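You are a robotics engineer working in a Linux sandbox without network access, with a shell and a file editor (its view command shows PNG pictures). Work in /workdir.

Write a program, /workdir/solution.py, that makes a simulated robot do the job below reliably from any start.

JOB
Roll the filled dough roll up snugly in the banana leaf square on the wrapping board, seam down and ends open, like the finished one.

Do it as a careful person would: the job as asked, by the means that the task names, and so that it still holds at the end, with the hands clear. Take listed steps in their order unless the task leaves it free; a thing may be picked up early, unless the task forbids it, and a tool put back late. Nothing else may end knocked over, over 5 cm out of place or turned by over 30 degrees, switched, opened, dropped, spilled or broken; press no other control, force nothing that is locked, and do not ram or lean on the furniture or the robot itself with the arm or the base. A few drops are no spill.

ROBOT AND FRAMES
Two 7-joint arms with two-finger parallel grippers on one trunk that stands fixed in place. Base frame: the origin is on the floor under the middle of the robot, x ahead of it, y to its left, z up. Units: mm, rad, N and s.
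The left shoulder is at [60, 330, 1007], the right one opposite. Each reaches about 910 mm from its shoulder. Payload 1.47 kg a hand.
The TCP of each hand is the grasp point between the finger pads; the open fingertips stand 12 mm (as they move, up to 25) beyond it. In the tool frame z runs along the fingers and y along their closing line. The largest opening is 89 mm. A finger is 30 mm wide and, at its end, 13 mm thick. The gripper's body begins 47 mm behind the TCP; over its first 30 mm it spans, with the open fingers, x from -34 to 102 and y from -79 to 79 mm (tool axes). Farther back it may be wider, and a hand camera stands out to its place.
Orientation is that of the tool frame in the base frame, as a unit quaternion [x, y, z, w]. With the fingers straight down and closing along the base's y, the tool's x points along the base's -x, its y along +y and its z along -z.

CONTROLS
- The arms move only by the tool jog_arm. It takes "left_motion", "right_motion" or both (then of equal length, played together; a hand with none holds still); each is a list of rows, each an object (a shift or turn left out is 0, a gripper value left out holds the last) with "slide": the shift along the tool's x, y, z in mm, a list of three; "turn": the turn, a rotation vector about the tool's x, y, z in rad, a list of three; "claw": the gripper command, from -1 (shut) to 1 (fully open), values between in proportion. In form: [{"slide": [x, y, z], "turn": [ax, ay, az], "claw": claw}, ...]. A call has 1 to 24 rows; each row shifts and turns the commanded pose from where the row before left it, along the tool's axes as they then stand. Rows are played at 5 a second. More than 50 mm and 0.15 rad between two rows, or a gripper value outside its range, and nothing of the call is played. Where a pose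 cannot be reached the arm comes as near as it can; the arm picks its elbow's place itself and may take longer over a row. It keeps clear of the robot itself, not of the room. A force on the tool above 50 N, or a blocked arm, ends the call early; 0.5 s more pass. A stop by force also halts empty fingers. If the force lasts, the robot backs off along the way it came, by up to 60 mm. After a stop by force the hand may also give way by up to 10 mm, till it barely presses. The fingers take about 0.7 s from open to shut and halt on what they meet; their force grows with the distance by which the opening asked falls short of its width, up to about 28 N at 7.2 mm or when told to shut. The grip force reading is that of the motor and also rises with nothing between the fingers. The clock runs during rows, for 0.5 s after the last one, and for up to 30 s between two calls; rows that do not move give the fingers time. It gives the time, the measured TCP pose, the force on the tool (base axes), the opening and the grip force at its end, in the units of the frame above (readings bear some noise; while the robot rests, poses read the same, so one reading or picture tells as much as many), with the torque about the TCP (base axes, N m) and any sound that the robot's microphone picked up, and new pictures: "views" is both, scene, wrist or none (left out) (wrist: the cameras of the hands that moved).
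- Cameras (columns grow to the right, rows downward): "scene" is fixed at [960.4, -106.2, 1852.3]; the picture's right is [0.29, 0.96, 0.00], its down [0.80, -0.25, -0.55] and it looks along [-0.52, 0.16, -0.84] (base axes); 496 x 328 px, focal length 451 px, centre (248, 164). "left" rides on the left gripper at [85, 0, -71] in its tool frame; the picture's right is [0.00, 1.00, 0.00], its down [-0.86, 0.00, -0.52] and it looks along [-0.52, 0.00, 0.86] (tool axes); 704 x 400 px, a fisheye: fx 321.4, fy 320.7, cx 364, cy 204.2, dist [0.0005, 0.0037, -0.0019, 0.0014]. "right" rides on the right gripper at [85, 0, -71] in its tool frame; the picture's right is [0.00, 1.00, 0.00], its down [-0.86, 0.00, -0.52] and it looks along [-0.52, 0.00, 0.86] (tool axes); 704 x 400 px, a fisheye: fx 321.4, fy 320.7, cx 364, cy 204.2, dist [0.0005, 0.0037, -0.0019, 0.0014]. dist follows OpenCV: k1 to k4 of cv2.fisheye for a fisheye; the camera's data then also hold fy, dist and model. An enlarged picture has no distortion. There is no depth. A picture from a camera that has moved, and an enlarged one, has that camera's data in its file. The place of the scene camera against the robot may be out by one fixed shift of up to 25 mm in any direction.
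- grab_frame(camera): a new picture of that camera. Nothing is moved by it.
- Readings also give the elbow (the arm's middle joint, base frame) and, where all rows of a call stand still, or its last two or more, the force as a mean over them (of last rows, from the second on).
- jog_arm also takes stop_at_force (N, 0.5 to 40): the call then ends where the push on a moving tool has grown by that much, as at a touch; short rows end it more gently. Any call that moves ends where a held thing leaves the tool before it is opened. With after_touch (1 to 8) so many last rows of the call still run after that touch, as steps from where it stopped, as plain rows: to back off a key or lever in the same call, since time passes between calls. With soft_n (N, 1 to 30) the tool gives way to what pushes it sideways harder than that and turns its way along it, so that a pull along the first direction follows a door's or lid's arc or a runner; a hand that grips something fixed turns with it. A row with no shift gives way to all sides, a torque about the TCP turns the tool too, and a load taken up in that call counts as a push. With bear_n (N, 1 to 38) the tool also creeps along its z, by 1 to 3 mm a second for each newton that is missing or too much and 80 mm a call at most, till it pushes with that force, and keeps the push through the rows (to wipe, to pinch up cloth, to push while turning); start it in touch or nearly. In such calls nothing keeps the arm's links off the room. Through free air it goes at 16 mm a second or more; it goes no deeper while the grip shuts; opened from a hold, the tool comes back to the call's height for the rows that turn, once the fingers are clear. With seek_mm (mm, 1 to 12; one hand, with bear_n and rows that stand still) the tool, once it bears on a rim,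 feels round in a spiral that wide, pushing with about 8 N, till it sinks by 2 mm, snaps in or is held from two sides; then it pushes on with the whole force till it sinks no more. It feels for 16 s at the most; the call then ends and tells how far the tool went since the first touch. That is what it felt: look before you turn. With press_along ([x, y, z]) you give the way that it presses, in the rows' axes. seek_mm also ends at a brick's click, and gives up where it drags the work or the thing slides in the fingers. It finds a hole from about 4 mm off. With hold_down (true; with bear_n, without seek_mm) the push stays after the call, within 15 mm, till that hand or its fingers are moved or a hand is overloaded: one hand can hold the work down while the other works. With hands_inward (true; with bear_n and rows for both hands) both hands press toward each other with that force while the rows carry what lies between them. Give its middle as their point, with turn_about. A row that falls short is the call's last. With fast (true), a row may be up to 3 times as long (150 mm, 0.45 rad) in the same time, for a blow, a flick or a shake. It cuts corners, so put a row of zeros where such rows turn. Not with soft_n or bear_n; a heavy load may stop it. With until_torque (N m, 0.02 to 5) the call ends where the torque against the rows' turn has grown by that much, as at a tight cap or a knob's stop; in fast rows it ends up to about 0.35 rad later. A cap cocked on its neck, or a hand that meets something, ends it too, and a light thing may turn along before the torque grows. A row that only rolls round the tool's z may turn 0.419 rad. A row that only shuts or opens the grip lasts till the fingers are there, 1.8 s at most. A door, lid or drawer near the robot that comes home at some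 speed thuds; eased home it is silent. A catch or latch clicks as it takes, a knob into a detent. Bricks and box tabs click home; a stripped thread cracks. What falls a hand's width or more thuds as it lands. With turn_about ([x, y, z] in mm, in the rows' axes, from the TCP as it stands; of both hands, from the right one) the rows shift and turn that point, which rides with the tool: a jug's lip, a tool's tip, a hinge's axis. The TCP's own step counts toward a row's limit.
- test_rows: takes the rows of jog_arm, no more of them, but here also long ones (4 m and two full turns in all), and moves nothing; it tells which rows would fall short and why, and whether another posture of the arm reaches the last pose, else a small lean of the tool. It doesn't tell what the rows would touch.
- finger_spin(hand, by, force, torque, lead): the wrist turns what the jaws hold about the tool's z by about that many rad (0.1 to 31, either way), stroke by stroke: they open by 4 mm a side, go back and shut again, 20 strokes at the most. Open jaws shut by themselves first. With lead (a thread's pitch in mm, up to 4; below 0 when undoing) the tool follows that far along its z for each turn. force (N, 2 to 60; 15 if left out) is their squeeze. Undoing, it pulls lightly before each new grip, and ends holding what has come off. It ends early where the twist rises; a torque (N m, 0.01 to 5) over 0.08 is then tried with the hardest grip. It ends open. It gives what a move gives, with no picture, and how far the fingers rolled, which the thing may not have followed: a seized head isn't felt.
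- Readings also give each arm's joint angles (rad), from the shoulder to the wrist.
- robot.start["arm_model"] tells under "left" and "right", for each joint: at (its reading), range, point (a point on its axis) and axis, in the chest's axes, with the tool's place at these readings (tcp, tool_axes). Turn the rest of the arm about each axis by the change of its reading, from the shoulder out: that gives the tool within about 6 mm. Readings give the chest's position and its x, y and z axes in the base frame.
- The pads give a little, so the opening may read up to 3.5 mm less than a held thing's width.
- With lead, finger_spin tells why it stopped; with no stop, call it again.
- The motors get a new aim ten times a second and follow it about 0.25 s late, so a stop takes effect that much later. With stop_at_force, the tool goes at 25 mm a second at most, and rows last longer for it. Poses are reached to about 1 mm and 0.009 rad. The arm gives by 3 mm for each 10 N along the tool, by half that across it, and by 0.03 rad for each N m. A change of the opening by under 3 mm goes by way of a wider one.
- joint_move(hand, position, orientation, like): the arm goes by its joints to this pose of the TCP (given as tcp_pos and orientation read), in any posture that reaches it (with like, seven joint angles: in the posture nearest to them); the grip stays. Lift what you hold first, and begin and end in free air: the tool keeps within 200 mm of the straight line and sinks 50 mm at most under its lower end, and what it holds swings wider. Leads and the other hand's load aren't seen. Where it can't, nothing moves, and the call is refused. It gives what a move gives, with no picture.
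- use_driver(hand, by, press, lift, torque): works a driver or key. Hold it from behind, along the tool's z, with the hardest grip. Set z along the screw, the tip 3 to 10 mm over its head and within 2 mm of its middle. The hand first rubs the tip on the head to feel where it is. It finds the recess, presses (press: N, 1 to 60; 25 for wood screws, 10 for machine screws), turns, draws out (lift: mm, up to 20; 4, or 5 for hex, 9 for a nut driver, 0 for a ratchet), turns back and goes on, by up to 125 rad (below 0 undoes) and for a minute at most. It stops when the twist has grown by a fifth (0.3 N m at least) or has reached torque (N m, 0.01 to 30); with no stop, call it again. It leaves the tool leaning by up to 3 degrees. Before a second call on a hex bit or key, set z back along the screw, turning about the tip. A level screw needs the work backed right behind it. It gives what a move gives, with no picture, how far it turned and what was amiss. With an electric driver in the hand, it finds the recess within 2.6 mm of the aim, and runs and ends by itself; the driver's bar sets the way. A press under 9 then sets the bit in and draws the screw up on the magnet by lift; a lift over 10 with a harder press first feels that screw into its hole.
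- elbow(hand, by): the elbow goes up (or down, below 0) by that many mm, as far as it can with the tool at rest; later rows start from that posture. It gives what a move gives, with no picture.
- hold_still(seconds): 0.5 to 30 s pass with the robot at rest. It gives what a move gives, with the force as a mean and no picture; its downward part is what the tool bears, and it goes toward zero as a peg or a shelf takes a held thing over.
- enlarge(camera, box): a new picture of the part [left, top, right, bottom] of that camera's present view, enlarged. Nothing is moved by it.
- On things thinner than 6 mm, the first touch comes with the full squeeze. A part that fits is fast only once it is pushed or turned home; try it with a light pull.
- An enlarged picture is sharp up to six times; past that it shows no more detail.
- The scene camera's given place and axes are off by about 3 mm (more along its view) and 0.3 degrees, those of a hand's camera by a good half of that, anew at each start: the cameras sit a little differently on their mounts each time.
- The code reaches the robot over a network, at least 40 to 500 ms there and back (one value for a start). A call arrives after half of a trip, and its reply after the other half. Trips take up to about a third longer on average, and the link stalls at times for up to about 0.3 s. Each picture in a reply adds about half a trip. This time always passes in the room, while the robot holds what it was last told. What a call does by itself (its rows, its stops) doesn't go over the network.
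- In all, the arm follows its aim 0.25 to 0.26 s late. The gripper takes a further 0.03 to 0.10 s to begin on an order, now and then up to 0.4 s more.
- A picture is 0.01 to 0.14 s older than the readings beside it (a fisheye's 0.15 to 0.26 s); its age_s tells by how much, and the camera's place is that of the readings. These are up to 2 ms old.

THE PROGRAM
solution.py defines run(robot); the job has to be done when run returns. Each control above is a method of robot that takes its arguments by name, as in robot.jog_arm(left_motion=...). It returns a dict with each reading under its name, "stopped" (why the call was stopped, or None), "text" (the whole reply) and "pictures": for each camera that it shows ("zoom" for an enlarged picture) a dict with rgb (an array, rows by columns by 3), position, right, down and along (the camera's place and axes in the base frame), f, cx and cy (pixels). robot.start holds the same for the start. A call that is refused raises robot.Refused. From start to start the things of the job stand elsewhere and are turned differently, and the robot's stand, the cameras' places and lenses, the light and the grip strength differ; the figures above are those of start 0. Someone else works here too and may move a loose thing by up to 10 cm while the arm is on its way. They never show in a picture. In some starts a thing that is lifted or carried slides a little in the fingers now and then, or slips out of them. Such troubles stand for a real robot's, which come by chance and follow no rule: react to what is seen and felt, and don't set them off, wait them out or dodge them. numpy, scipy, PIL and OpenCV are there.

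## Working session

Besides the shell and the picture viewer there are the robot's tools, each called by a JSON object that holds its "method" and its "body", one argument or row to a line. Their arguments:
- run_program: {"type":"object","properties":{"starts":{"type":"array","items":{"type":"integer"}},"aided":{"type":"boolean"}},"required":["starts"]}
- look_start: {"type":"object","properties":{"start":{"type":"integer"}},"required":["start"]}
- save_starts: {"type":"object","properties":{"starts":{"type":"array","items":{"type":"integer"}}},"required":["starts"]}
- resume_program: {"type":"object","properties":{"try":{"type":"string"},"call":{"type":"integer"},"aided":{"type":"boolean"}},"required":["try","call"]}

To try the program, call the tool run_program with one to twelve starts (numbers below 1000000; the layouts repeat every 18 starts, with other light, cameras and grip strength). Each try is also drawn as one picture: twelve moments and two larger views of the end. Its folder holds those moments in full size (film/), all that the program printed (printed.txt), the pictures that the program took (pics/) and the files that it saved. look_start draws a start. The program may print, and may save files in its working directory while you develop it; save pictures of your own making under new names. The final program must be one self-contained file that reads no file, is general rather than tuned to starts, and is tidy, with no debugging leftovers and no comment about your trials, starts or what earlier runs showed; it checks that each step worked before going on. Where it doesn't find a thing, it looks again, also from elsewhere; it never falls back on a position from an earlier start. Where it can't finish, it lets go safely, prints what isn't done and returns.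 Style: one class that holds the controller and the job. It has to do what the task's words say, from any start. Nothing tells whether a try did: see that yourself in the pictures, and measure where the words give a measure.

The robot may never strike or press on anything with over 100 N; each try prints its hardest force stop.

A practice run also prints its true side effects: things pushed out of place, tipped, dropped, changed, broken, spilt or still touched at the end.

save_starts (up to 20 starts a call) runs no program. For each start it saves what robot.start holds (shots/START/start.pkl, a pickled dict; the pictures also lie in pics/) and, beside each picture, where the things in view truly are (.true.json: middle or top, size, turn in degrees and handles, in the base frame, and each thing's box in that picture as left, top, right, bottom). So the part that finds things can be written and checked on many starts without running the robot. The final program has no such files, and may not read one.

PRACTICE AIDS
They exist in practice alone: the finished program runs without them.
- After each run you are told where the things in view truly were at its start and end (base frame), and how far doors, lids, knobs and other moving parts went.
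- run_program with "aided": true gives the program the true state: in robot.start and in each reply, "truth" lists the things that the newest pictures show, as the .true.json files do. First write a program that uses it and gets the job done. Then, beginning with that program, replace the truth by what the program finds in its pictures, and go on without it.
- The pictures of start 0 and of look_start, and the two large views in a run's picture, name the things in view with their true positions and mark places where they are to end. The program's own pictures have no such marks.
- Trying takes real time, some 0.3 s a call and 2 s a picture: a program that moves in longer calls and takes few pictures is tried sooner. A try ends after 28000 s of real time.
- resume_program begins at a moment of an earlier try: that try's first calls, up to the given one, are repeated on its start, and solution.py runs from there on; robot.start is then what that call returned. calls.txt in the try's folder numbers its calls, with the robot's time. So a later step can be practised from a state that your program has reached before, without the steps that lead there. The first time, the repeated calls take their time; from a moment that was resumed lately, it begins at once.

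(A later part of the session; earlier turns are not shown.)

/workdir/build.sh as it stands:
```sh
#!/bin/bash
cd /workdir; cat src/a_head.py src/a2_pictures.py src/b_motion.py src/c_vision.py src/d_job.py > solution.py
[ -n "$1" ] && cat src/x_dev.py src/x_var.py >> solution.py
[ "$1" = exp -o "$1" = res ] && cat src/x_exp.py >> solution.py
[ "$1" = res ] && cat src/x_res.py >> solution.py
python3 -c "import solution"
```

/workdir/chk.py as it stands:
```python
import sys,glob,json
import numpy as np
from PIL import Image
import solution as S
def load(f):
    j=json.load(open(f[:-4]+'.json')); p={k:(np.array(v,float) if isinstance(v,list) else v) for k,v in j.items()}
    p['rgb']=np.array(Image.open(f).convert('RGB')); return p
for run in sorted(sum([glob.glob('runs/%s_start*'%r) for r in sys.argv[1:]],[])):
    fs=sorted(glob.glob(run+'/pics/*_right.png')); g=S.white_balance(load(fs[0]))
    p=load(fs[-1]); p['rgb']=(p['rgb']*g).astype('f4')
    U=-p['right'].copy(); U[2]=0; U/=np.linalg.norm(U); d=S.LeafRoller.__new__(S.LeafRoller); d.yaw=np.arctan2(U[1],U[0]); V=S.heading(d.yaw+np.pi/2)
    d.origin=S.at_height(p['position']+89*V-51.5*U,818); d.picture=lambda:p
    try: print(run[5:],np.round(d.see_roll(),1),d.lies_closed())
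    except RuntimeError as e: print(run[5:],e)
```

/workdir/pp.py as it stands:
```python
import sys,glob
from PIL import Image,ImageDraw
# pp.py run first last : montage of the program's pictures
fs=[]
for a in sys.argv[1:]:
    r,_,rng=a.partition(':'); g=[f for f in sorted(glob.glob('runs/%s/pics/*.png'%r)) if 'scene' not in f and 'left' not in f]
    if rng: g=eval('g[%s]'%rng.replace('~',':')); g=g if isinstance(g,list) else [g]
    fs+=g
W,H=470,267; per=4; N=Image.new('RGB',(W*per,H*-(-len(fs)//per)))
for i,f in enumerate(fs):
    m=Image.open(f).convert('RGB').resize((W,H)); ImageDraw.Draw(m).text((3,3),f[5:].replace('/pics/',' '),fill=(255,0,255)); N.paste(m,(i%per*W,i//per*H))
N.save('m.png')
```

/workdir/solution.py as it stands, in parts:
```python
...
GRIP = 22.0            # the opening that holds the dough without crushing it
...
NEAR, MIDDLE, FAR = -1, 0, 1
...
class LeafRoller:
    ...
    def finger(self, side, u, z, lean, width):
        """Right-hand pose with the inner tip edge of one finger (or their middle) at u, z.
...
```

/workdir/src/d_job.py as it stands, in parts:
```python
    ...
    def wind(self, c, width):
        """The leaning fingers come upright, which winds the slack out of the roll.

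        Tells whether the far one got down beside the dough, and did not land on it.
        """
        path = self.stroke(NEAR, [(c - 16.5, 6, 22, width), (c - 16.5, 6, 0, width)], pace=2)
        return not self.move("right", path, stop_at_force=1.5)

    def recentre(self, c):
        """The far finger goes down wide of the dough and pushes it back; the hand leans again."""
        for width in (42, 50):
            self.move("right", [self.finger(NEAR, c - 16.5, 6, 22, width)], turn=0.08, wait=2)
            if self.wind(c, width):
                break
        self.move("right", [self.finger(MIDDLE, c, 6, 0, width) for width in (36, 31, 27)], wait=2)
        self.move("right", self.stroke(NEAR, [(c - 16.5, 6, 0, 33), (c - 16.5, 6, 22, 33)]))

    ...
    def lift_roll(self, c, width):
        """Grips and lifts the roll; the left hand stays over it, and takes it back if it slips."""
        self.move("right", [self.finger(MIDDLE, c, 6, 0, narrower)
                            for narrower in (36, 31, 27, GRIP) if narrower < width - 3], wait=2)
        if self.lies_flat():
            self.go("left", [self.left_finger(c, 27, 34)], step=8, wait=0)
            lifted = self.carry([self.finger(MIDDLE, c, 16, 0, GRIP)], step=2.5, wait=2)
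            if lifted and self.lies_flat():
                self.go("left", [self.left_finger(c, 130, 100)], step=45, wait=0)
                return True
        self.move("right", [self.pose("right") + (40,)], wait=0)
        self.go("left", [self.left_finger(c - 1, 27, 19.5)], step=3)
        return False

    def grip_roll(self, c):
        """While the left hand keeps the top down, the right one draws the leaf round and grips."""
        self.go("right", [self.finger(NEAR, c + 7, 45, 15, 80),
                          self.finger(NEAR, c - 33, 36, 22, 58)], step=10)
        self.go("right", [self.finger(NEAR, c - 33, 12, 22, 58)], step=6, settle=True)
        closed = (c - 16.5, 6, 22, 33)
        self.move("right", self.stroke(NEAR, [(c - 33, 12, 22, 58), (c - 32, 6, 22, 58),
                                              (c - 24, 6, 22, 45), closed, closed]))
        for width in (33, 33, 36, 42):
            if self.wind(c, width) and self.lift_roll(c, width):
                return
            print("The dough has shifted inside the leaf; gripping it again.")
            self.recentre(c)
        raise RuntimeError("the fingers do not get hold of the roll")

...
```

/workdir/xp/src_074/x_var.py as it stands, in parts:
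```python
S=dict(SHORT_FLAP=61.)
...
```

View /workdir/twice_075.png

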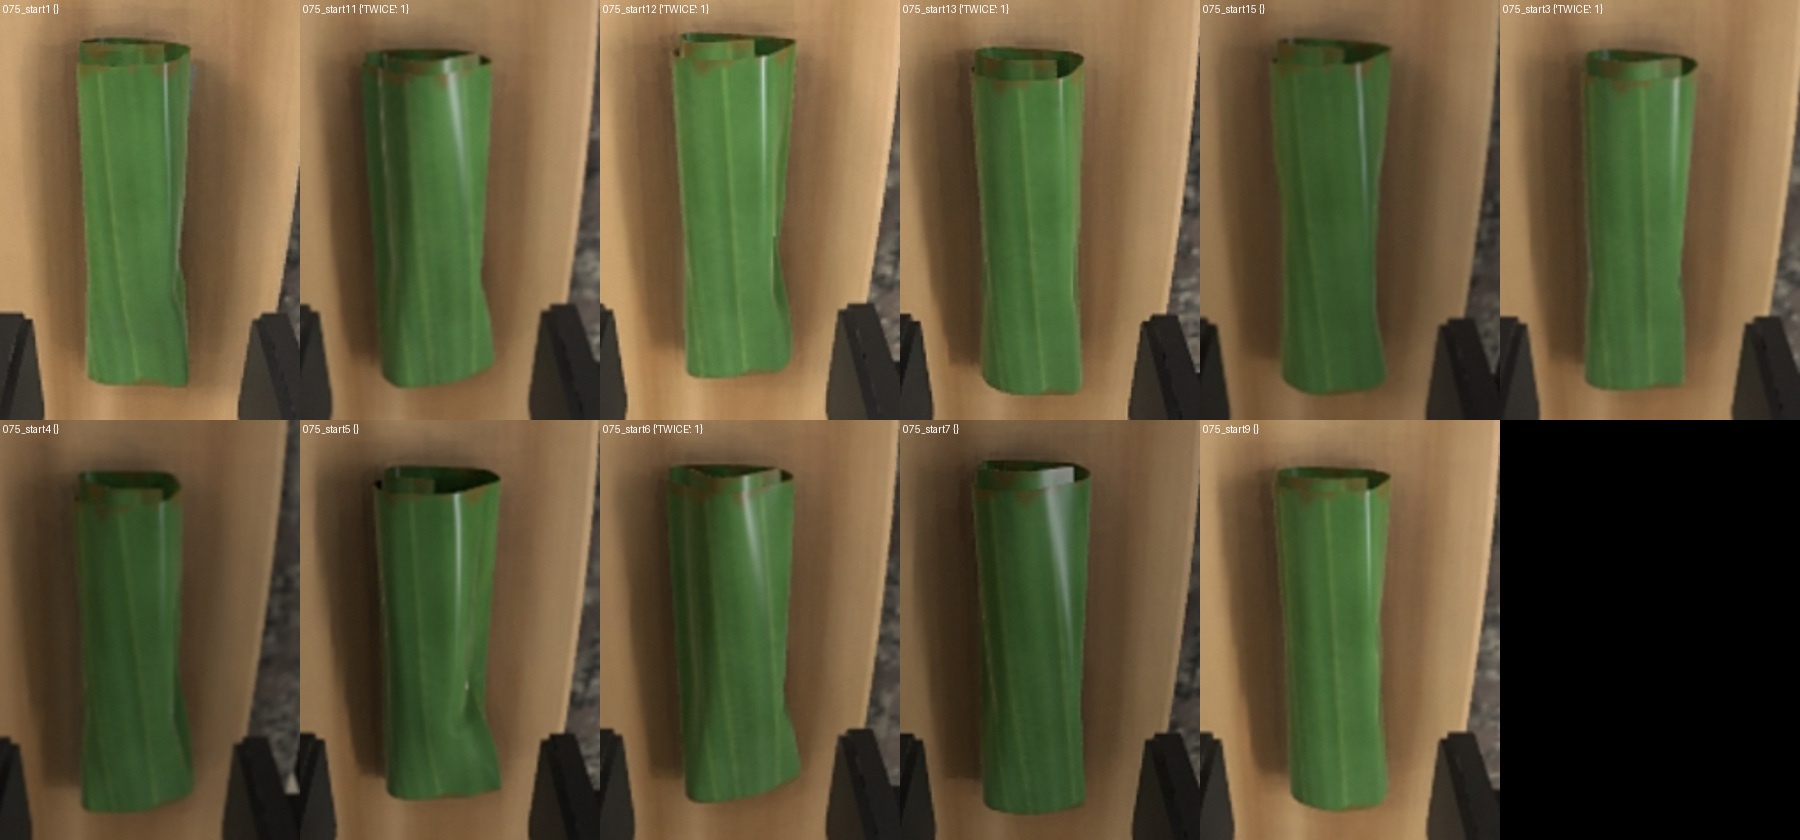

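```bash
cd /workdir && cp solution.py xp/solution_081.py && python3 - <<'E'
def sub(f,a,b,n=1):
    s=open(f).read(); assert s.count(a)==n,(f,a,s.count(a)); open(f,'w').write(s.replace(a,b))
f='src/d_job.py'
sub(f,'''    def recentre(self, c):
        """The far finger goes down wide of the dough and pushes it back; the hand leans again."""
        for width in (42, 50):
            self.move("right", [self.finger(NEAR, c - 16.5, 6, 22, width)], turn=0.08, wait=2)
            if self.wind(c, width):
                break
        self.move("right", [self.finger(MIDDLE, c, 6, 0, width) for width in (36, 31, 27)], wait=2)
''','''    def squeeze(self, c, width, least):
        """Closes the upright fingers on the roll in steps."""
        self.move("right", [self.finger(MIDDLE, c, 6, 0, narrower)
                            for narrower in (36, 31, 27, GRIP) if least <= narrower < width - 3],
                  wait=2)

    def wind_loosely(self, c, widths):
        """Winds with the first opening that clears the dough, centres it, and leans again."""
        for width in widths:
            self.move("right", [self.finger(NEAR, c - 16.5, 6, 22, width)], turn=0.08, wait=2)
            if self.wind(c, width):
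                break
        self.squeeze(c, width, 27)
''')
sub(f,'''        self.move("right", [self.finger(MIDDLE, c, 6, 0, narrower)
                            for narrower in (36, 31, 27, GRIP) if narrower < width - 3], wait=2)
''','''        self.squeeze(c, width, GRIP)
''')
sub(f,'''        """While the left hand keeps the top down, the right one draws the leaf round and grips."""
''','''        """While the left hand keeps the top down, the right one draws the leaf round and grips.

        It winds twice, since the grip would pinch any slack that is left into a pleat.
        """
''')
sub(f,'closed = (c - 16.5, 6, 22, 33)','closed = (c - 16.5, 6, 22, 37)')
sub(f,'''        for width in (33, 33, 36, 42):
''','''        self.wind_loosely(c, (37, 42, 50))
        for width in (33, 33, 36, 42):
''')
sub(f,'            self.recentre(c)\n','            self.wind_loosely(c, (42, 50))\n')
E
./build.sh; diff xp/solution_081.py solution.py; awk 'length>100' solution.py; grep -c recentre solution.py; ls -d runs/*_start{99,101,84,85,86,89,116,106,92,94,96,118} 2>/dev/null; rm -rf xp/src_082; cp -r src xp/src_082
python3 - <<'E'
import numpy as np, solution as S
d=S.LeafRoller.__new__(S.LeafRoller); d.yaw=0.; d.origin=np.zeros(3); d.aside=0; d.turned=True
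d.last={'right_grip_width':26,'right_gripper_force':5}; d.grip=22
def move(h,p,**k): print(h,len(p),[round(float(x[2]),1) for x in p][-4:],k)
d.move=move; d.go=move; d.carry=lambda p,**k:True
d.grip_roll(70)
E
```

```text
844,846c844,852
<     def recentre(self, c):
<         """The far finger goes down wide of the dough and pushes it back; the hand leans again."""
<         for width in (42, 50):
---
>     def squeeze(self, c, width, least):
>         """Closes the upright fingers on the roll in steps."""
>         self.move("right", [self.finger(MIDDLE, c, 6, 0, narrower)
>                             for narrower in (36, 31, 27, GRIP) if least <= narrower < width - 3],
>                   wait=2)
> 
>     def wind_loosely(self, c, widths):
>         """Winds with the first opening that clears the dough, centres it, and leans again."""
>         for width in widths:
850c856
<         self.move("right", [self.finger(MIDDLE, c, 6, 0, width) for width in (36, 31, 27)], wait=2)
---
>         self.squeeze(c, width, 27)
859,860c865
<         self.move("right", [self.finger(MIDDLE, c, 6, 0, narrower)
<                             for narrower in (36, 31, 27, GRIP) if narrower < width - 3], wait=2)
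---
>         self.squeeze(c, width, GRIP)
872c877,880
<         """While the left hand keeps the top down, the right one draws the leaf round and grips."""
---
>         """While the left hand keeps the top down, the right one draws the leaf round and grips.
> 
>         It winds twice, since the grip would pinch any slack that is left into a pleat.
>         """
876c884
<         closed = (c - 16.5, 6, 22, 33)
---
>         closed = (c - 16.5, 6, 22, 37)
878a887
>         self.wind_loosely(c, (37, 42, 50))
883c892
<             self.recentre(c)
---
>             self.wind_loosely(c, (42, 50))
0
right 2 [80.0, 58.0] {'step': 10}
right 1 [58.0] {'step': 6, 'settle': True}
right 10 [42.3, 39.7, 37.0, 37.0] {}
right 1 [37.0] {'turn': 0.08, 'wait': 2}
right 8 [37.0, 37.0, 37.0, 37.0] {'stop_at_force': 1.5}
right 2 [31.0, 27.0] {'wait': 2}
right 5 [33.0, 33.0, 33.0, 33.0] {}
right 8 [33.0, 33.0, 33.0, 33.0] {'stop_at_force': 1.5}
right 2 [27.0, 22.0] {'wait': 2}
left 1 [0.0] {'step': 8, 'wait': 0}
left 1 [0.0] {'step': 45, 'wait': 0}
```

{"method": "run_program", "body": {
  "starts": [99,101,84,85,86,89,116,106,92,94,96,118]
}}

```text
start 99: the program ran to its end; ended at 296 s after 160 calls; force stops 0; side effects: none; picture: runs/082_start99/film.png
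truly, at the start (base frame, mm): banana leaf square middle [615.0, -148.0, 818.0]; filled dough roll middle [461.0, 132.0, 813.0], turned 16.0 degrees; blue saucer middle [468.0, 86.0, 808.0], turned 129.0 degrees; steel mixing bowl middle [615.0, 262.0, 845.0], turned 135.0 degrees; starch tub lid middle [693.0, 57.0, 897.0], turned 135.0 degrees; starch tub middle [693.0, 57.0, 850.0], turned 135.0 degrees; wrapping board middle [617.0, -146.0, 809.0], turned -47.0 degrees
truly, at the end (base frame, mm): banana leaf square middle [587.0, -177.0, 830.0]; filled dough roll middle [585.0, -177.0, 827.0], turned -46.0 degrees; wrapping board middle [617.0, -146.0, 809.0], turned -47.0 degrees; starch tub lid middle [693.0, 57.0, 897.0], turned 135.0 degrees; blue saucer middle [468.0, 86.0, 808.0], turned 129.0 degrees; starch tub middle [693.0, 57.0, 850.0], turned 135.0 degrees; finished leaf roll middle [781.0, -343.0, 815.0], turned -53.0 degrees; white saucer middle [781.0, -343.0, 808.0], turned 135.0 degrees; steel mixing bowl middle [615.0, 262.0, 845.0], turned 135.0 degrees; bean tub lid middle [788.0, 173.0, 897.0], turned 135.0 degrees; bean tub middle [788.0, 173.0, 850.0], turned 135.0 degrees
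The roll lies closed on the board, seam down.

start 101: the program ran to its end; ended at 262 s after 133 calls; force stops 0; side effects: none; picture: runs/082_start101/film.png
truly, at the start (base frame, mm): banana leaf square middle [629.0, -87.0, 818.0]; filled dough roll middle [487.0, 124.0, 813.0], turned -126.0 degrees; blue saucer middle [479.0, 155.0, 808.0], turned 153.0 degrees; wrapping board middle [631.0, -85.0, 809.0], turned -44.0 degrees; starch tub lid middle [693.0, 127.0, 897.0], turned 135.0 degrees; steel mixing bowl middle [615.0, 332.0, 845.0], turned 135.0 degrees; starch tub middle [693.0, 127.0, 850.0], turned 135.0 degrees; finished leaf roll middle [781.0, -272.0, 815.0], turned -53.0 degrees; white saucer middle [781.0, -272.0, 808.0], turned 135.0 degrees
truly, at the end (base frame, mm): banana leaf square middle [599.0, -114.0, 830.0]; filled dough roll middle [597.0, -115.0, 827.0], turned 135.0 degrees; wrapping board middle [631.0, -85.0, 809.0], turned -44.0 degrees; starch tub lid middle [693.0, 127.0, 897.0], turned 135.0 degrees; blue saucer middle [479.0, 155.0, 808.0], turned 153.0 degrees; starch tub middle [693.0, 127.0, 850.0], turned 135.0 degrees; finished leaf roll middle [781.0, -272.0, 815.0], turned -53.0 degrees; white saucer middle [781.0, -272.0, 808.0], turned 135.0 degrees; bean tub lid middle [788.0, 244.0, 897.0], turned 135.0 degrees; steel mixing bowl middle [615.0, 332.0, 845.0], turned 135.0 degrees; bean tub middle [788.0, 244.0, 850.0], turned 135.0 degrees
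The roll lies closed on the board, seam down.

start 84: the program ran to its end; ended at 270 s after 135 calls; force stops 0; side effects: none; picture: runs/082_start84/film.png
truly, at the start (base frame, mm): banana leaf square middle [590.0, -64.0, 818.0]; filled dough roll middle [419.0, 151.0, 813.0], turned -136.0 degrees; blue saucer middle [388.0, 143.0, 808.0], turned 127.0 degrees; starch tub lid middle [658.0, 163.0, 897.0], turned 135.0 degrees; wrapping board middle [592.0, -61.0, 809.0], turned -43.0 degrees; starch tub middle [658.0, 163.0, 850.0], turned 135.0 degrees; steel mixing bowl middle [580.0, 368.0, 845.0], turned 135.0 degrees
truly, at the end (base frame, mm): banana leaf square middle [561.0, -93.0, 830.0]; filled dough roll middle [562.0, -95.0, 827.0], turned 137.0 degrees; wrapping board middle [592.0, -61.0, 809.0], turned -43.0 degrees; blue saucer middle [388.0, 143.0, 808.0], turned 127.0 degrees; starch tub lid middle [658.0, 163.0, 897.0], turned 135.0 degrees; finished leaf roll middle [746.0, -237.0, 815.0], turned -53.0 degrees; starch tub middle [658.0, 163.0, 850.0], turned 135.0 degrees; white saucer middle [746.0, -237.0, 808.0], turned 135.0 degrees; bean tub lid middle [753.0, 279.0, 897.0], turned 135.0 degrees; steel mixing bowl middle [580.0, 368.0, 845.0], turned 135.0 degrees; bean tub middle [753.0, 279.0, 850.0], turned 135.0 degrees
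The roll lies closed on the board, seam down.

start 85: the program ran to its end; ended at 323 s after 179 calls; force stops 0; side effects: none; picture: runs/082_start85/film.png
truly, at the start (base frame, mm): banana leaf square middle [607.0, -158.0, 818.0]; filled dough roll middle [445.0, 24.0, 813.0], turned 174.0 degrees; blue saucer middle [440.0, 69.0, 808.0], turned 112.0 degrees; starch tub lid middle [693.0, 57.0, 897.0], turned 135.0 degrees; steel mixing bowl middle [615.0, 262.0, 845.0], turned 135.0 degrees; starch tub middle [693.0, 57.0, 850.0], turned 135.0 degrees; wrapping board middle [609.0, -156.0, 809.0], turned -51.0 degrees; bean tub lid middle [788.0, 173.0, 897.0], turned 135.0 degrees; bean tub middle [788.0, 173.0, 850.0], turned 135.0 degrees
truly, at the end (base frame, mm): banana leaf square middle [573.0, -180.0, 830.0]; filled dough roll middle [575.0, -183.0, 827.0], turned 130.0 degrees; wrapping board middle [609.0, -156.0, 809.0], turned -51.0 degrees; starch tub lid middle [693.0, 57.0, 897.0], turned 135.0 degrees; blue saucer middle [440.0, 69.0, 808.0], turned 112.0 degrees; starch tub middle [693.0, 57.0, 850.0], turned 135.0 degrees; finished leaf roll middle [781.0, -343.0, 815.0], turned -53.0 degrees; white saucer middle [781.0, -343.0, 808.0], turned 135.0 degrees; steel mixing bowl middle [615.0, 262.0, 845.0], turned 135.0 degrees; bean tub lid middle [788.0, 173.0, 897.0], turned 135.0 degrees; bean tub middle [788.0, 173.0, 850.0], turned 135.0 degrees
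The roll lies closed on the board, seam down.

start 86: the program ran to its end; ended at 337 s after 159 calls; force stops 0; side effects: none; picture: runs/082_start86/film.png
truly, at the start (base frame, mm): banana leaf square middle [666.0, -33.0, 818.0]; filled dough roll middle [390.0, 218.0, 808.0], turned -123.0 degrees; blue saucer middle [441.0, 132.0, 808.0], turned 121.0 degrees; starch tub lid middle [728.0, 163.0, 897.0], turned 135.0 degrees; steel mixing bowl middle [651.0, 368.0, 845.0], turned 135.0 degrees; wrapping board middle [668.0, -32.0, 809.0], turned -52.0 degrees; starch tub middle [728.0, 163.0, 850.0], turned 135.0 degrees; finished leaf roll middle [817.0, -237.0, 815.0], turned -53.0 degrees; white saucer middle [817.0, -237.0, 808.0], turned 135.0 degrees; bean tub lid middle [824.0, 279.0, 897.0], turned 135.0 degrees
truly, at the end (base frame, mm): banana leaf square middle [635.0, -58.0, 831.0]; filled dough roll middle [635.0, -58.0, 827.0], turned -50.0 degrees; wrapping board middle [668.0, -32.0, 809.0], turned -52.0 degrees; starch tub lid middle [728.0, 163.0, 897.0], turned 135.0 degrees; blue saucer middle [442.0, 131.0, 808.0], turned 121.0 degrees; starch tub middle [728.0, 163.0, 850.0], turned 135.0 degrees; finished leaf roll middle [817.0, -237.0, 815.0], turned -53.0 degrees; white saucer middle [817.0, -237.0, 808.0], turned 135.0 degrees; bean tub lid middle [824.0, 279.0, 897.0], turned 135.0 degrees; steel mixing bowl middle [651.0, 368.0, 845.0], turned 135.0 degrees; bean tub middle [824.0, 279.0, 850.0], turned 135.0 degrees
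The roll lies closed on the board, seam down.

start 89: the program ran to its end; ended at 318 s after 176 calls; force stops 0; side effects: none; picture: runs/082_start89/film.png
truly, at the start (base frame, mm): banana leaf square middle [532.0, -34.0, 818.0]; filled dough roll middle [369.0, 200.0, 813.0], turned -43.0 degrees; wrapping board middle [534.0, -32.0, 809.0], turned -45.0 degrees; blue saucer middle [369.0, 200.0, 808.0], turned 137.0 degrees; starch tub lid middle [622.0, 198.0, 897.0], turned 135.0 degrees; steel mixing bowl middle [544.0, 403.0, 845.0], turned 135.0 degrees; finished leaf roll middle [710.0, -202.0, 815.0], turned -53.0 degrees; starch tub middle [622.0, 198.0, 850.0], turned 135.0 degrees; white saucer middle [711.0, -202.0, 808.0], turned 135.0 degrees; bean tub lid middle [718.0, 315.0, 897.0], turned 135.0 degrees; bean tub middle [718.0, 315.0, 850.0], turned 135.0 degrees
truly, at the end (base frame, mm): banana leaf square middle [508.0, -66.0, 829.0]; filled dough roll middle [508.0, -67.0, 827.0], turned 136.0 degrees; wrapping board middle [534.0, -32.0, 809.0], turned -45.0 degrees; blue saucer middle [369.0, 199.0, 808.0], turned 138.0 degrees; starch tub lid middle [622.0, 198.0, 897.0], turned 135.0 degrees; finished leaf roll middle [710.0, -202.0, 815.0], turned -53.0 degrees; white saucer middle [711.0, -202.0, 808.0], turned 135.0 degrees; starch tub middle [622.0, 198.0, 850.0], turned 135.0 degrees; steel mixing bowl middle [544.0, 403.0, 845.0], turned 135.0 degrees; bean tub lid middle [718.0, 315.0, 897.0], turned 135.0 degrees; bean tub middle [718.0, 315.0, 850.0], turned 135.0 degrees
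The roll lies closed on the board, seam down.

start 116: the program ran to its end; ended at 281 s after 142 calls; force stops 0; side effects: none; picture: runs/082_start116/film.png
truly, at the start (base frame, mm): banana leaf square middle [445.0, -141.0, 818.0]; filled dough roll middle [481.0, 163.0, 813.0], turned -176.0 degrees; blue saucer middle [494.0, 120.0, 808.0], turned 111.0 degrees; wrapping board middle [448.0, -142.0, 809.0], turned -94.0 degrees; finished leaf roll middle [410.0, -395.0, 815.0], turned -98.0 degrees; white saucer middle [410.0, -395.0, 808.0], turned 90.0 degrees; starch tub lid middle [630.0, -50.0, 897.0], turned 90.0 degrees; steel mixing bowl middle [720.0, 150.0, 845.0], turned 90.0 degrees; starch tub middle [630.0, -50.0, 850.0], turned 90.0 degrees; bean tub lid middle [780.0, -35.0, 897.0], turned 90.0 degrees
truly, at the end (base frame, mm): banana leaf square middle [404.0, -142.0, 829.0]; filled dough roll middle [403.0, -140.0, 827.0], turned 85.0 degrees; wrapping board middle [448.0, -142.0, 809.0], turned -94.0 degrees; starch tub lid middle [630.0, -50.0, 897.0], turned 90.0 degrees; blue saucer middle [494.0, 120.0, 808.0], turned 111.0 degrees; starch tub middle [630.0, -50.0, 850.0], turned 90.0 degrees; finished leaf roll middle [410.0, -395.0, 815.0], turned -98.0 degrees; white saucer middle [410.0, -395.0, 808.0], turned 90.0 degrees; steel mixing bowl middle [720.0, 150.0, 845.0], turned 90.0 degrees; bean tub lid middle [780.0, -35.0, 897.0], turned 90.0 degrees; bean tub middle [780.0, -35.0, 850.0], turned 90.0 degrees
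The roll lies closed on the board, seam down.

start 106: the program ran to its end; ended at 265 s after 133 calls; force stops 0; side effects: none; picture: runs/082_start106/film.png
truly, at the start (base frame, mm): banana leaf square middle [567.0, -65.0, 818.0]; filled dough roll middle [495.0, 193.0, 813.0], turned -121.0 degrees; blue saucer middle [460.0, 205.0, 808.0], turned 133.0 degrees; starch tub lid middle [658.0, 163.0, 897.0], turned 135.0 degrees; steel mixing bowl middle [580.0, 368.0, 845.0], turned 135.0 degrees; starch tub middle [658.0, 163.0, 850.0], turned 135.0 degrees; wrapping board middle [569.0, -63.0, 809.0], turned -47.0 degrees; bean tub lid middle [753.0, 279.0, 897.0], turned 135.0 degrees; bean tub middle [753.0, 279.0, 850.0], turned 135.0 degrees; finished leaf roll middle [746.0, -237.0, 815.0], turned -53.0 degrees; white saucer middle [746.0, -237.0, 808.0], turned 135.0 degrees; soup spoon middle [725.0, 456.0, 809.0], turned 139.0 degrees
truly, at the end (base frame, mm): banana leaf square middle [538.0, -94.0, 829.0]; filled dough roll middle [538.0, -95.0, 827.0], turned 133.0 degrees; wrapping board middle [569.0, -62.0, 809.0], turned -47.0 degrees; starch tub lid middle [658.0, 163.0, 897.0], turned 135.0 degrees; blue saucer middle [460.0, 205.0, 807.0], turned 133.0 degrees; starch tub middle [658.0, 163.0, 850.0], turned 135.0 degrees; finished leaf roll middle [746.0, -237.0, 815.0], turned -53.0 degrees; white saucer middle [746.0, -237.0, 808.0], turned 135.0 degrees; steel mixing bowl middle [580.0, 368.0, 845.0], turned 135.0 degrees; bean tub lid middle [753.0, 279.0, 897.0], turned 135.0 degrees; bean tub middle [753.0, 279.0, 850.0], turned 135.0 degrees
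The roll lies closed on the board, seam down.

start 92: the program ran to its end; ended at 265 s after 135 calls; force stops 0; side effects: none; picture: runs/082_start92/film.png
truly, at the start (base frame, mm): banana leaf square middle [638.0, -140.0, 818.0]; filled dough roll middle [450.0, 54.0, 813.0], turned -1.0 degrees; blue saucer middle [448.0, 83.0, 808.0], turned 145.0 degrees; wrapping board middle [640.0, -138.0, 809.0], turned -45.0 degrees; starch tub lid middle [728.0, 92.0, 897.0], turned 135.0 degrees; starch tub middle [728.0, 92.0, 850.0], turned 135.0 degrees; steel mixing bowl middle [651.0, 297.0, 845.0], turned 135.0 degrees
truly, at the end (base frame, mm): banana leaf square middle [610.0, -170.0, 830.0]; filled dough roll middle [611.0, -171.0, 827.0], turned -46.0 degrees; wrapping board middle [640.0, -138.0, 809.0], turned -45.0 degrees; blue saucer middle [448.0, 83.0, 808.0], turned 145.0 degrees; starch tub lid middle [728.0, 92.0, 897.0], turned 135.0 degrees; finished leaf roll middle [817.0, -308.0, 815.0], turned -53.0 degrees; white saucer middle [817.0, -308.0, 808.0], turned 135.0 degrees; starch tub middle [728.0, 92.0, 850.0], turned 135.0 degrees; steel mixing bowl middle [651.0, 297.0, 845.0], turned 135.0 degrees; bean tub lid middle [824.0, 209.0, 897.0], turned 135.0 degrees; bean tub middle [824.0, 209.0, 850.0], turned 135.0 degrees
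The roll lies closed on the board, seam down.

start 94: the program ran to its end; ended at 336 s after 164 calls; force stops 0; side effects: none; picture: runs/082_start94/film.png
truly, at the start (base frame, mm): banana leaf square middle [636.0, -62.0, 818.0]; filled dough roll middle [520.0, 202.0, 808.0], turned 119.0 degrees; blue saucer middle [449.0, 140.0, 808.0], turned 139.0 degrees; wrapping board middle [638.0, -59.0, 809.0], turned -44.0 degrees; starch tub lid middle [728.0, 163.0, 897.0], turned 135.0 degrees
truly, at the end (base frame, mm): banana leaf square middle [605.0, -88.0, 830.0]; filled dough roll middle [605.0, -90.0, 827.0], turned -43.0 degrees; wrapping board middle [638.0, -59.0, 809.0], turned -44.0 degrees; blue saucer middle [449.0, 140.0, 808.0], turned 139.0 degrees; starch tub lid middle [728.0, 163.0, 897.0], turned 135.0 degrees; finished leaf roll middle [817.0, -237.0, 815.0], turned -53.0 degrees; starch tub middle [728.0, 163.0, 850.0], turned 135.0 degrees; white saucer middle [817.0, -237.0, 808.0], turned 135.0 degrees; steel mixing bowl middle [651.0, 368.0, 845.0], turned 135.0 degrees; bean tub lid middle [824.0, 279.0, 897.0], turned 135.0 degrees; bean tub middle [824.0, 279.0, 850.0], turned 135.0 degrees
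The dough is not in the hand; looking for it again.
The roll lies closed on the board, seam down.

start 96: the program ran to its end; ended at 533 s after 296 calls; force stops 0; side effects: none; picture: runs/082_start96/film.png
truly, at the start (base frame, mm): banana leaf square middle [628.0, -74.0, 818.0]; filled dough roll middle [356.0, 176.0, 808.0], turned -162.0 degrees; blue saucer middle [435.0, 74.0, 808.0], turned 135.0 degrees; starch tub lid middle [693.0, 127.0, 897.0], turned 135.0 degrees; wrapping board middle [630.0, -72.0, 809.0], turned -47.0 degrees; steel mixing bowl middle [615.0, 332.0, 845.0], turned 135.0 degrees; starch tub middle [693.0, 127.0, 850.0], turned 135.0 degrees
truly, at the end (base frame, mm): banana leaf square middle [611.0, -114.0, 831.0]; filled dough roll middle [610.0, -114.0, 827.0], turned 133.0 degrees; wrapping board middle [630.0, -72.0, 809.0], turned -47.0 degrees; starch tub lid middle [693.0, 127.0, 897.0], turned 135.0 degrees; blue saucer middle [435.0, 74.0, 808.0], turned 135.0 degrees; starch tub middle [693.0, 127.0, 850.0], turned 135.0 degrees; finished leaf roll middle [781.0, -272.0, 815.0], turned -53.0 degrees; white saucer middle [781.0, -272.0, 808.0], turned 135.0 degrees; bean tub lid middle [788.0, 244.0, 897.0], turned 135.0 degrees; steel mixing bowl middle [615.0, 332.0, 845.0], turned 135.0 degrees; bean tub middle [788.0, 244.0, 850.0], turned 135.0 degrees
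The dough is not in the hand; looking for it again.
Beginning anew: the long flap does not overhang the board's edge.
The dough is not in the hand; looking for it again.
Beginning anew: the long flap does not overhang the board's edge.
The roll lies closed on the board, seam down.

start 118: the program ran to its end; ended at 288 s after 151 calls; force stops 0; side effects: none; picture: runs/082_start118/film.png
truly, at the start (base frame, mm): banana leaf square middle [435.0, -150.0, 818.0]; filled dough roll middle [384.0, 150.0, 813.0], turned 57.0 degrees; blue saucer middle [406.0, 137.0, 808.0], turned 89.0 degrees; starch tub lid middle [630.0, -50.0, 897.0], turned 90.0 degrees; wrapping board middle [438.0, -150.0, 809.0], turned -106.0 degrees; finished leaf roll middle [410.0, -395.0, 815.0], turned -98.0 degrees; white saucer middle [410.0, -395.0, 808.0], turned 90.0 degrees; starch tub middle [630.0, -50.0, 850.0], turned 90.0 degrees; steel mixing bowl middle [720.0, 150.0, 845.0], turned 90.0 degrees
truly, at the end (base frame, mm): banana leaf square middle [398.0, -144.0, 830.0]; filled dough roll middle [396.0, -143.0, 827.0], turned -106.0 degrees; wrapping board middle [438.0, -150.0, 809.0], turned -106.0 degrees; starch tub lid middle [630.0, -50.0, 897.0], turned 90.0 degrees; starch tub middle [630.0, -50.0, 850.0], turned 90.0 degrees; blue saucer middle [406.0, 137.0, 808.0], turned 89.0 degrees; finished leaf roll middle [410.0, -395.0, 815.0], turned -98.0 degrees; white saucer middle [410.0, -395.0, 808.0], turned 90.0 degrees; bean tub lid middle [780.0, -35.0, 897.0], turned 90.0 degrees; steel mixing bowl middle [720.0, 150.0, 845.0], turned 90.0 degrees; bean tub middle [780.0, -35.0, 850.0], turned 90.0 degrees
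The roll lies closed on the board, seam down.
```

```bash
cd /workdir && python3 chk.py 082; cmp solution.py runs/082_start96/solution.py && echo same; grep -nE "open\(|pickle|truth|import " solution.py; python3 - <<'E'
import glob
from PIL import Image,ImageDraw
N=Image.new('RGB',(6*300,2*420))
for i,s in enumerate([99,101,84,85,86,89,116,106,92,94,96,118]):
    f=sorted(glob.glob('runs/082_start%d/pics/*_right.png'%s))[-1]
    m=Image.open(f).convert('RGB').crop((280,60,450,298)).resize((300,420),Image.BICUBIC); ImageDraw.Draw(m).text((3,3),str(s),fill=(255,255,255)); N.paste(m,(i%6*300,i//6*420))
N.save('end_082.png')
E
python3 pp.py 082_start96:-32~
```

```text
082_start101 [34.  69.  31.5] True
082_start106 [36.  68.  30.9] True
082_start116 [29.  71.  34.5] True
082_start118 [38.  73.  32.3] True
082_start84 [33.  67.  29.5] True
082_start85 [29.  66.  32.1] True
082_start86 [30.  66.  32.2] True
082_start89 [32.  65.  29.3] True
082_start92 [36.  70.  31.6] True
082_start94 [33. 66. 29.] True
082_start96 [35. 68. 30.] True
082_start99 [34.  66.  29.1] True
same
12:from contextlib import suppress
14:import cv2
15:import numpy as np
16:from scipy import ndimage, optimize
17:from scipy.spatial.transform import Rotation
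527:        if (not self.long_flap_open(picture) or abs(angle - self.yaw) > np.radians(8)
544:    def long_flap_open(self, picture):
793:        return (not self.long_flap_open(picture)
809:    def reopen(self, c):
815:        if not self.long_flap_open(self.picture()):       # it clings to the dough: peel it off
833:            c = self.reopen(c)
```

View /workdir/end_082.png

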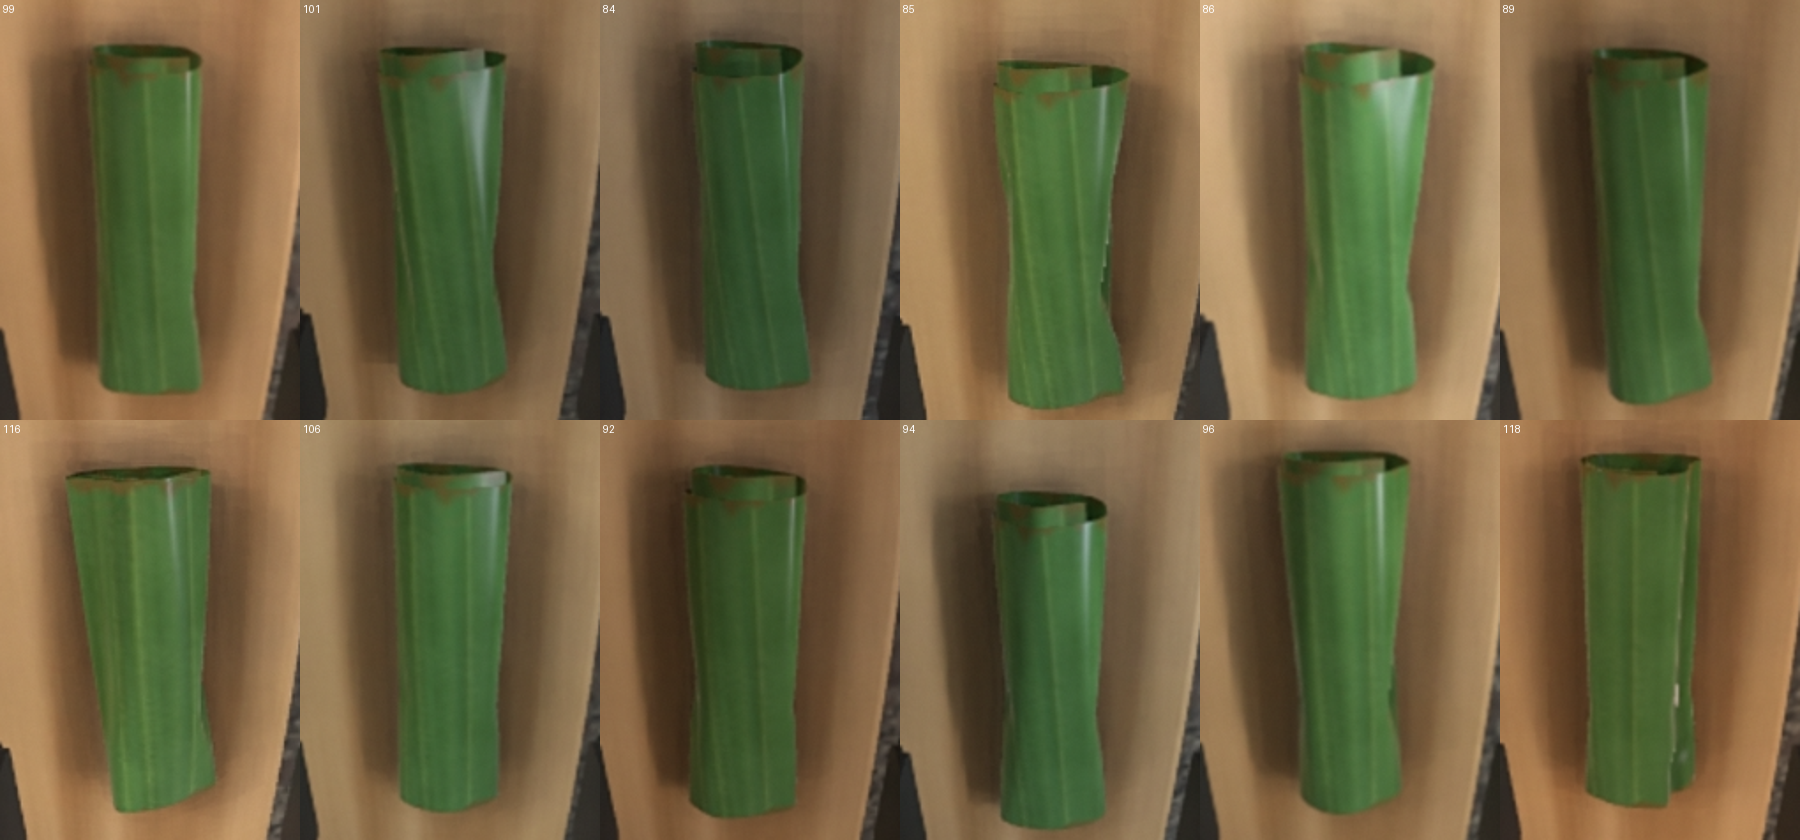

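View /workdir/m.png

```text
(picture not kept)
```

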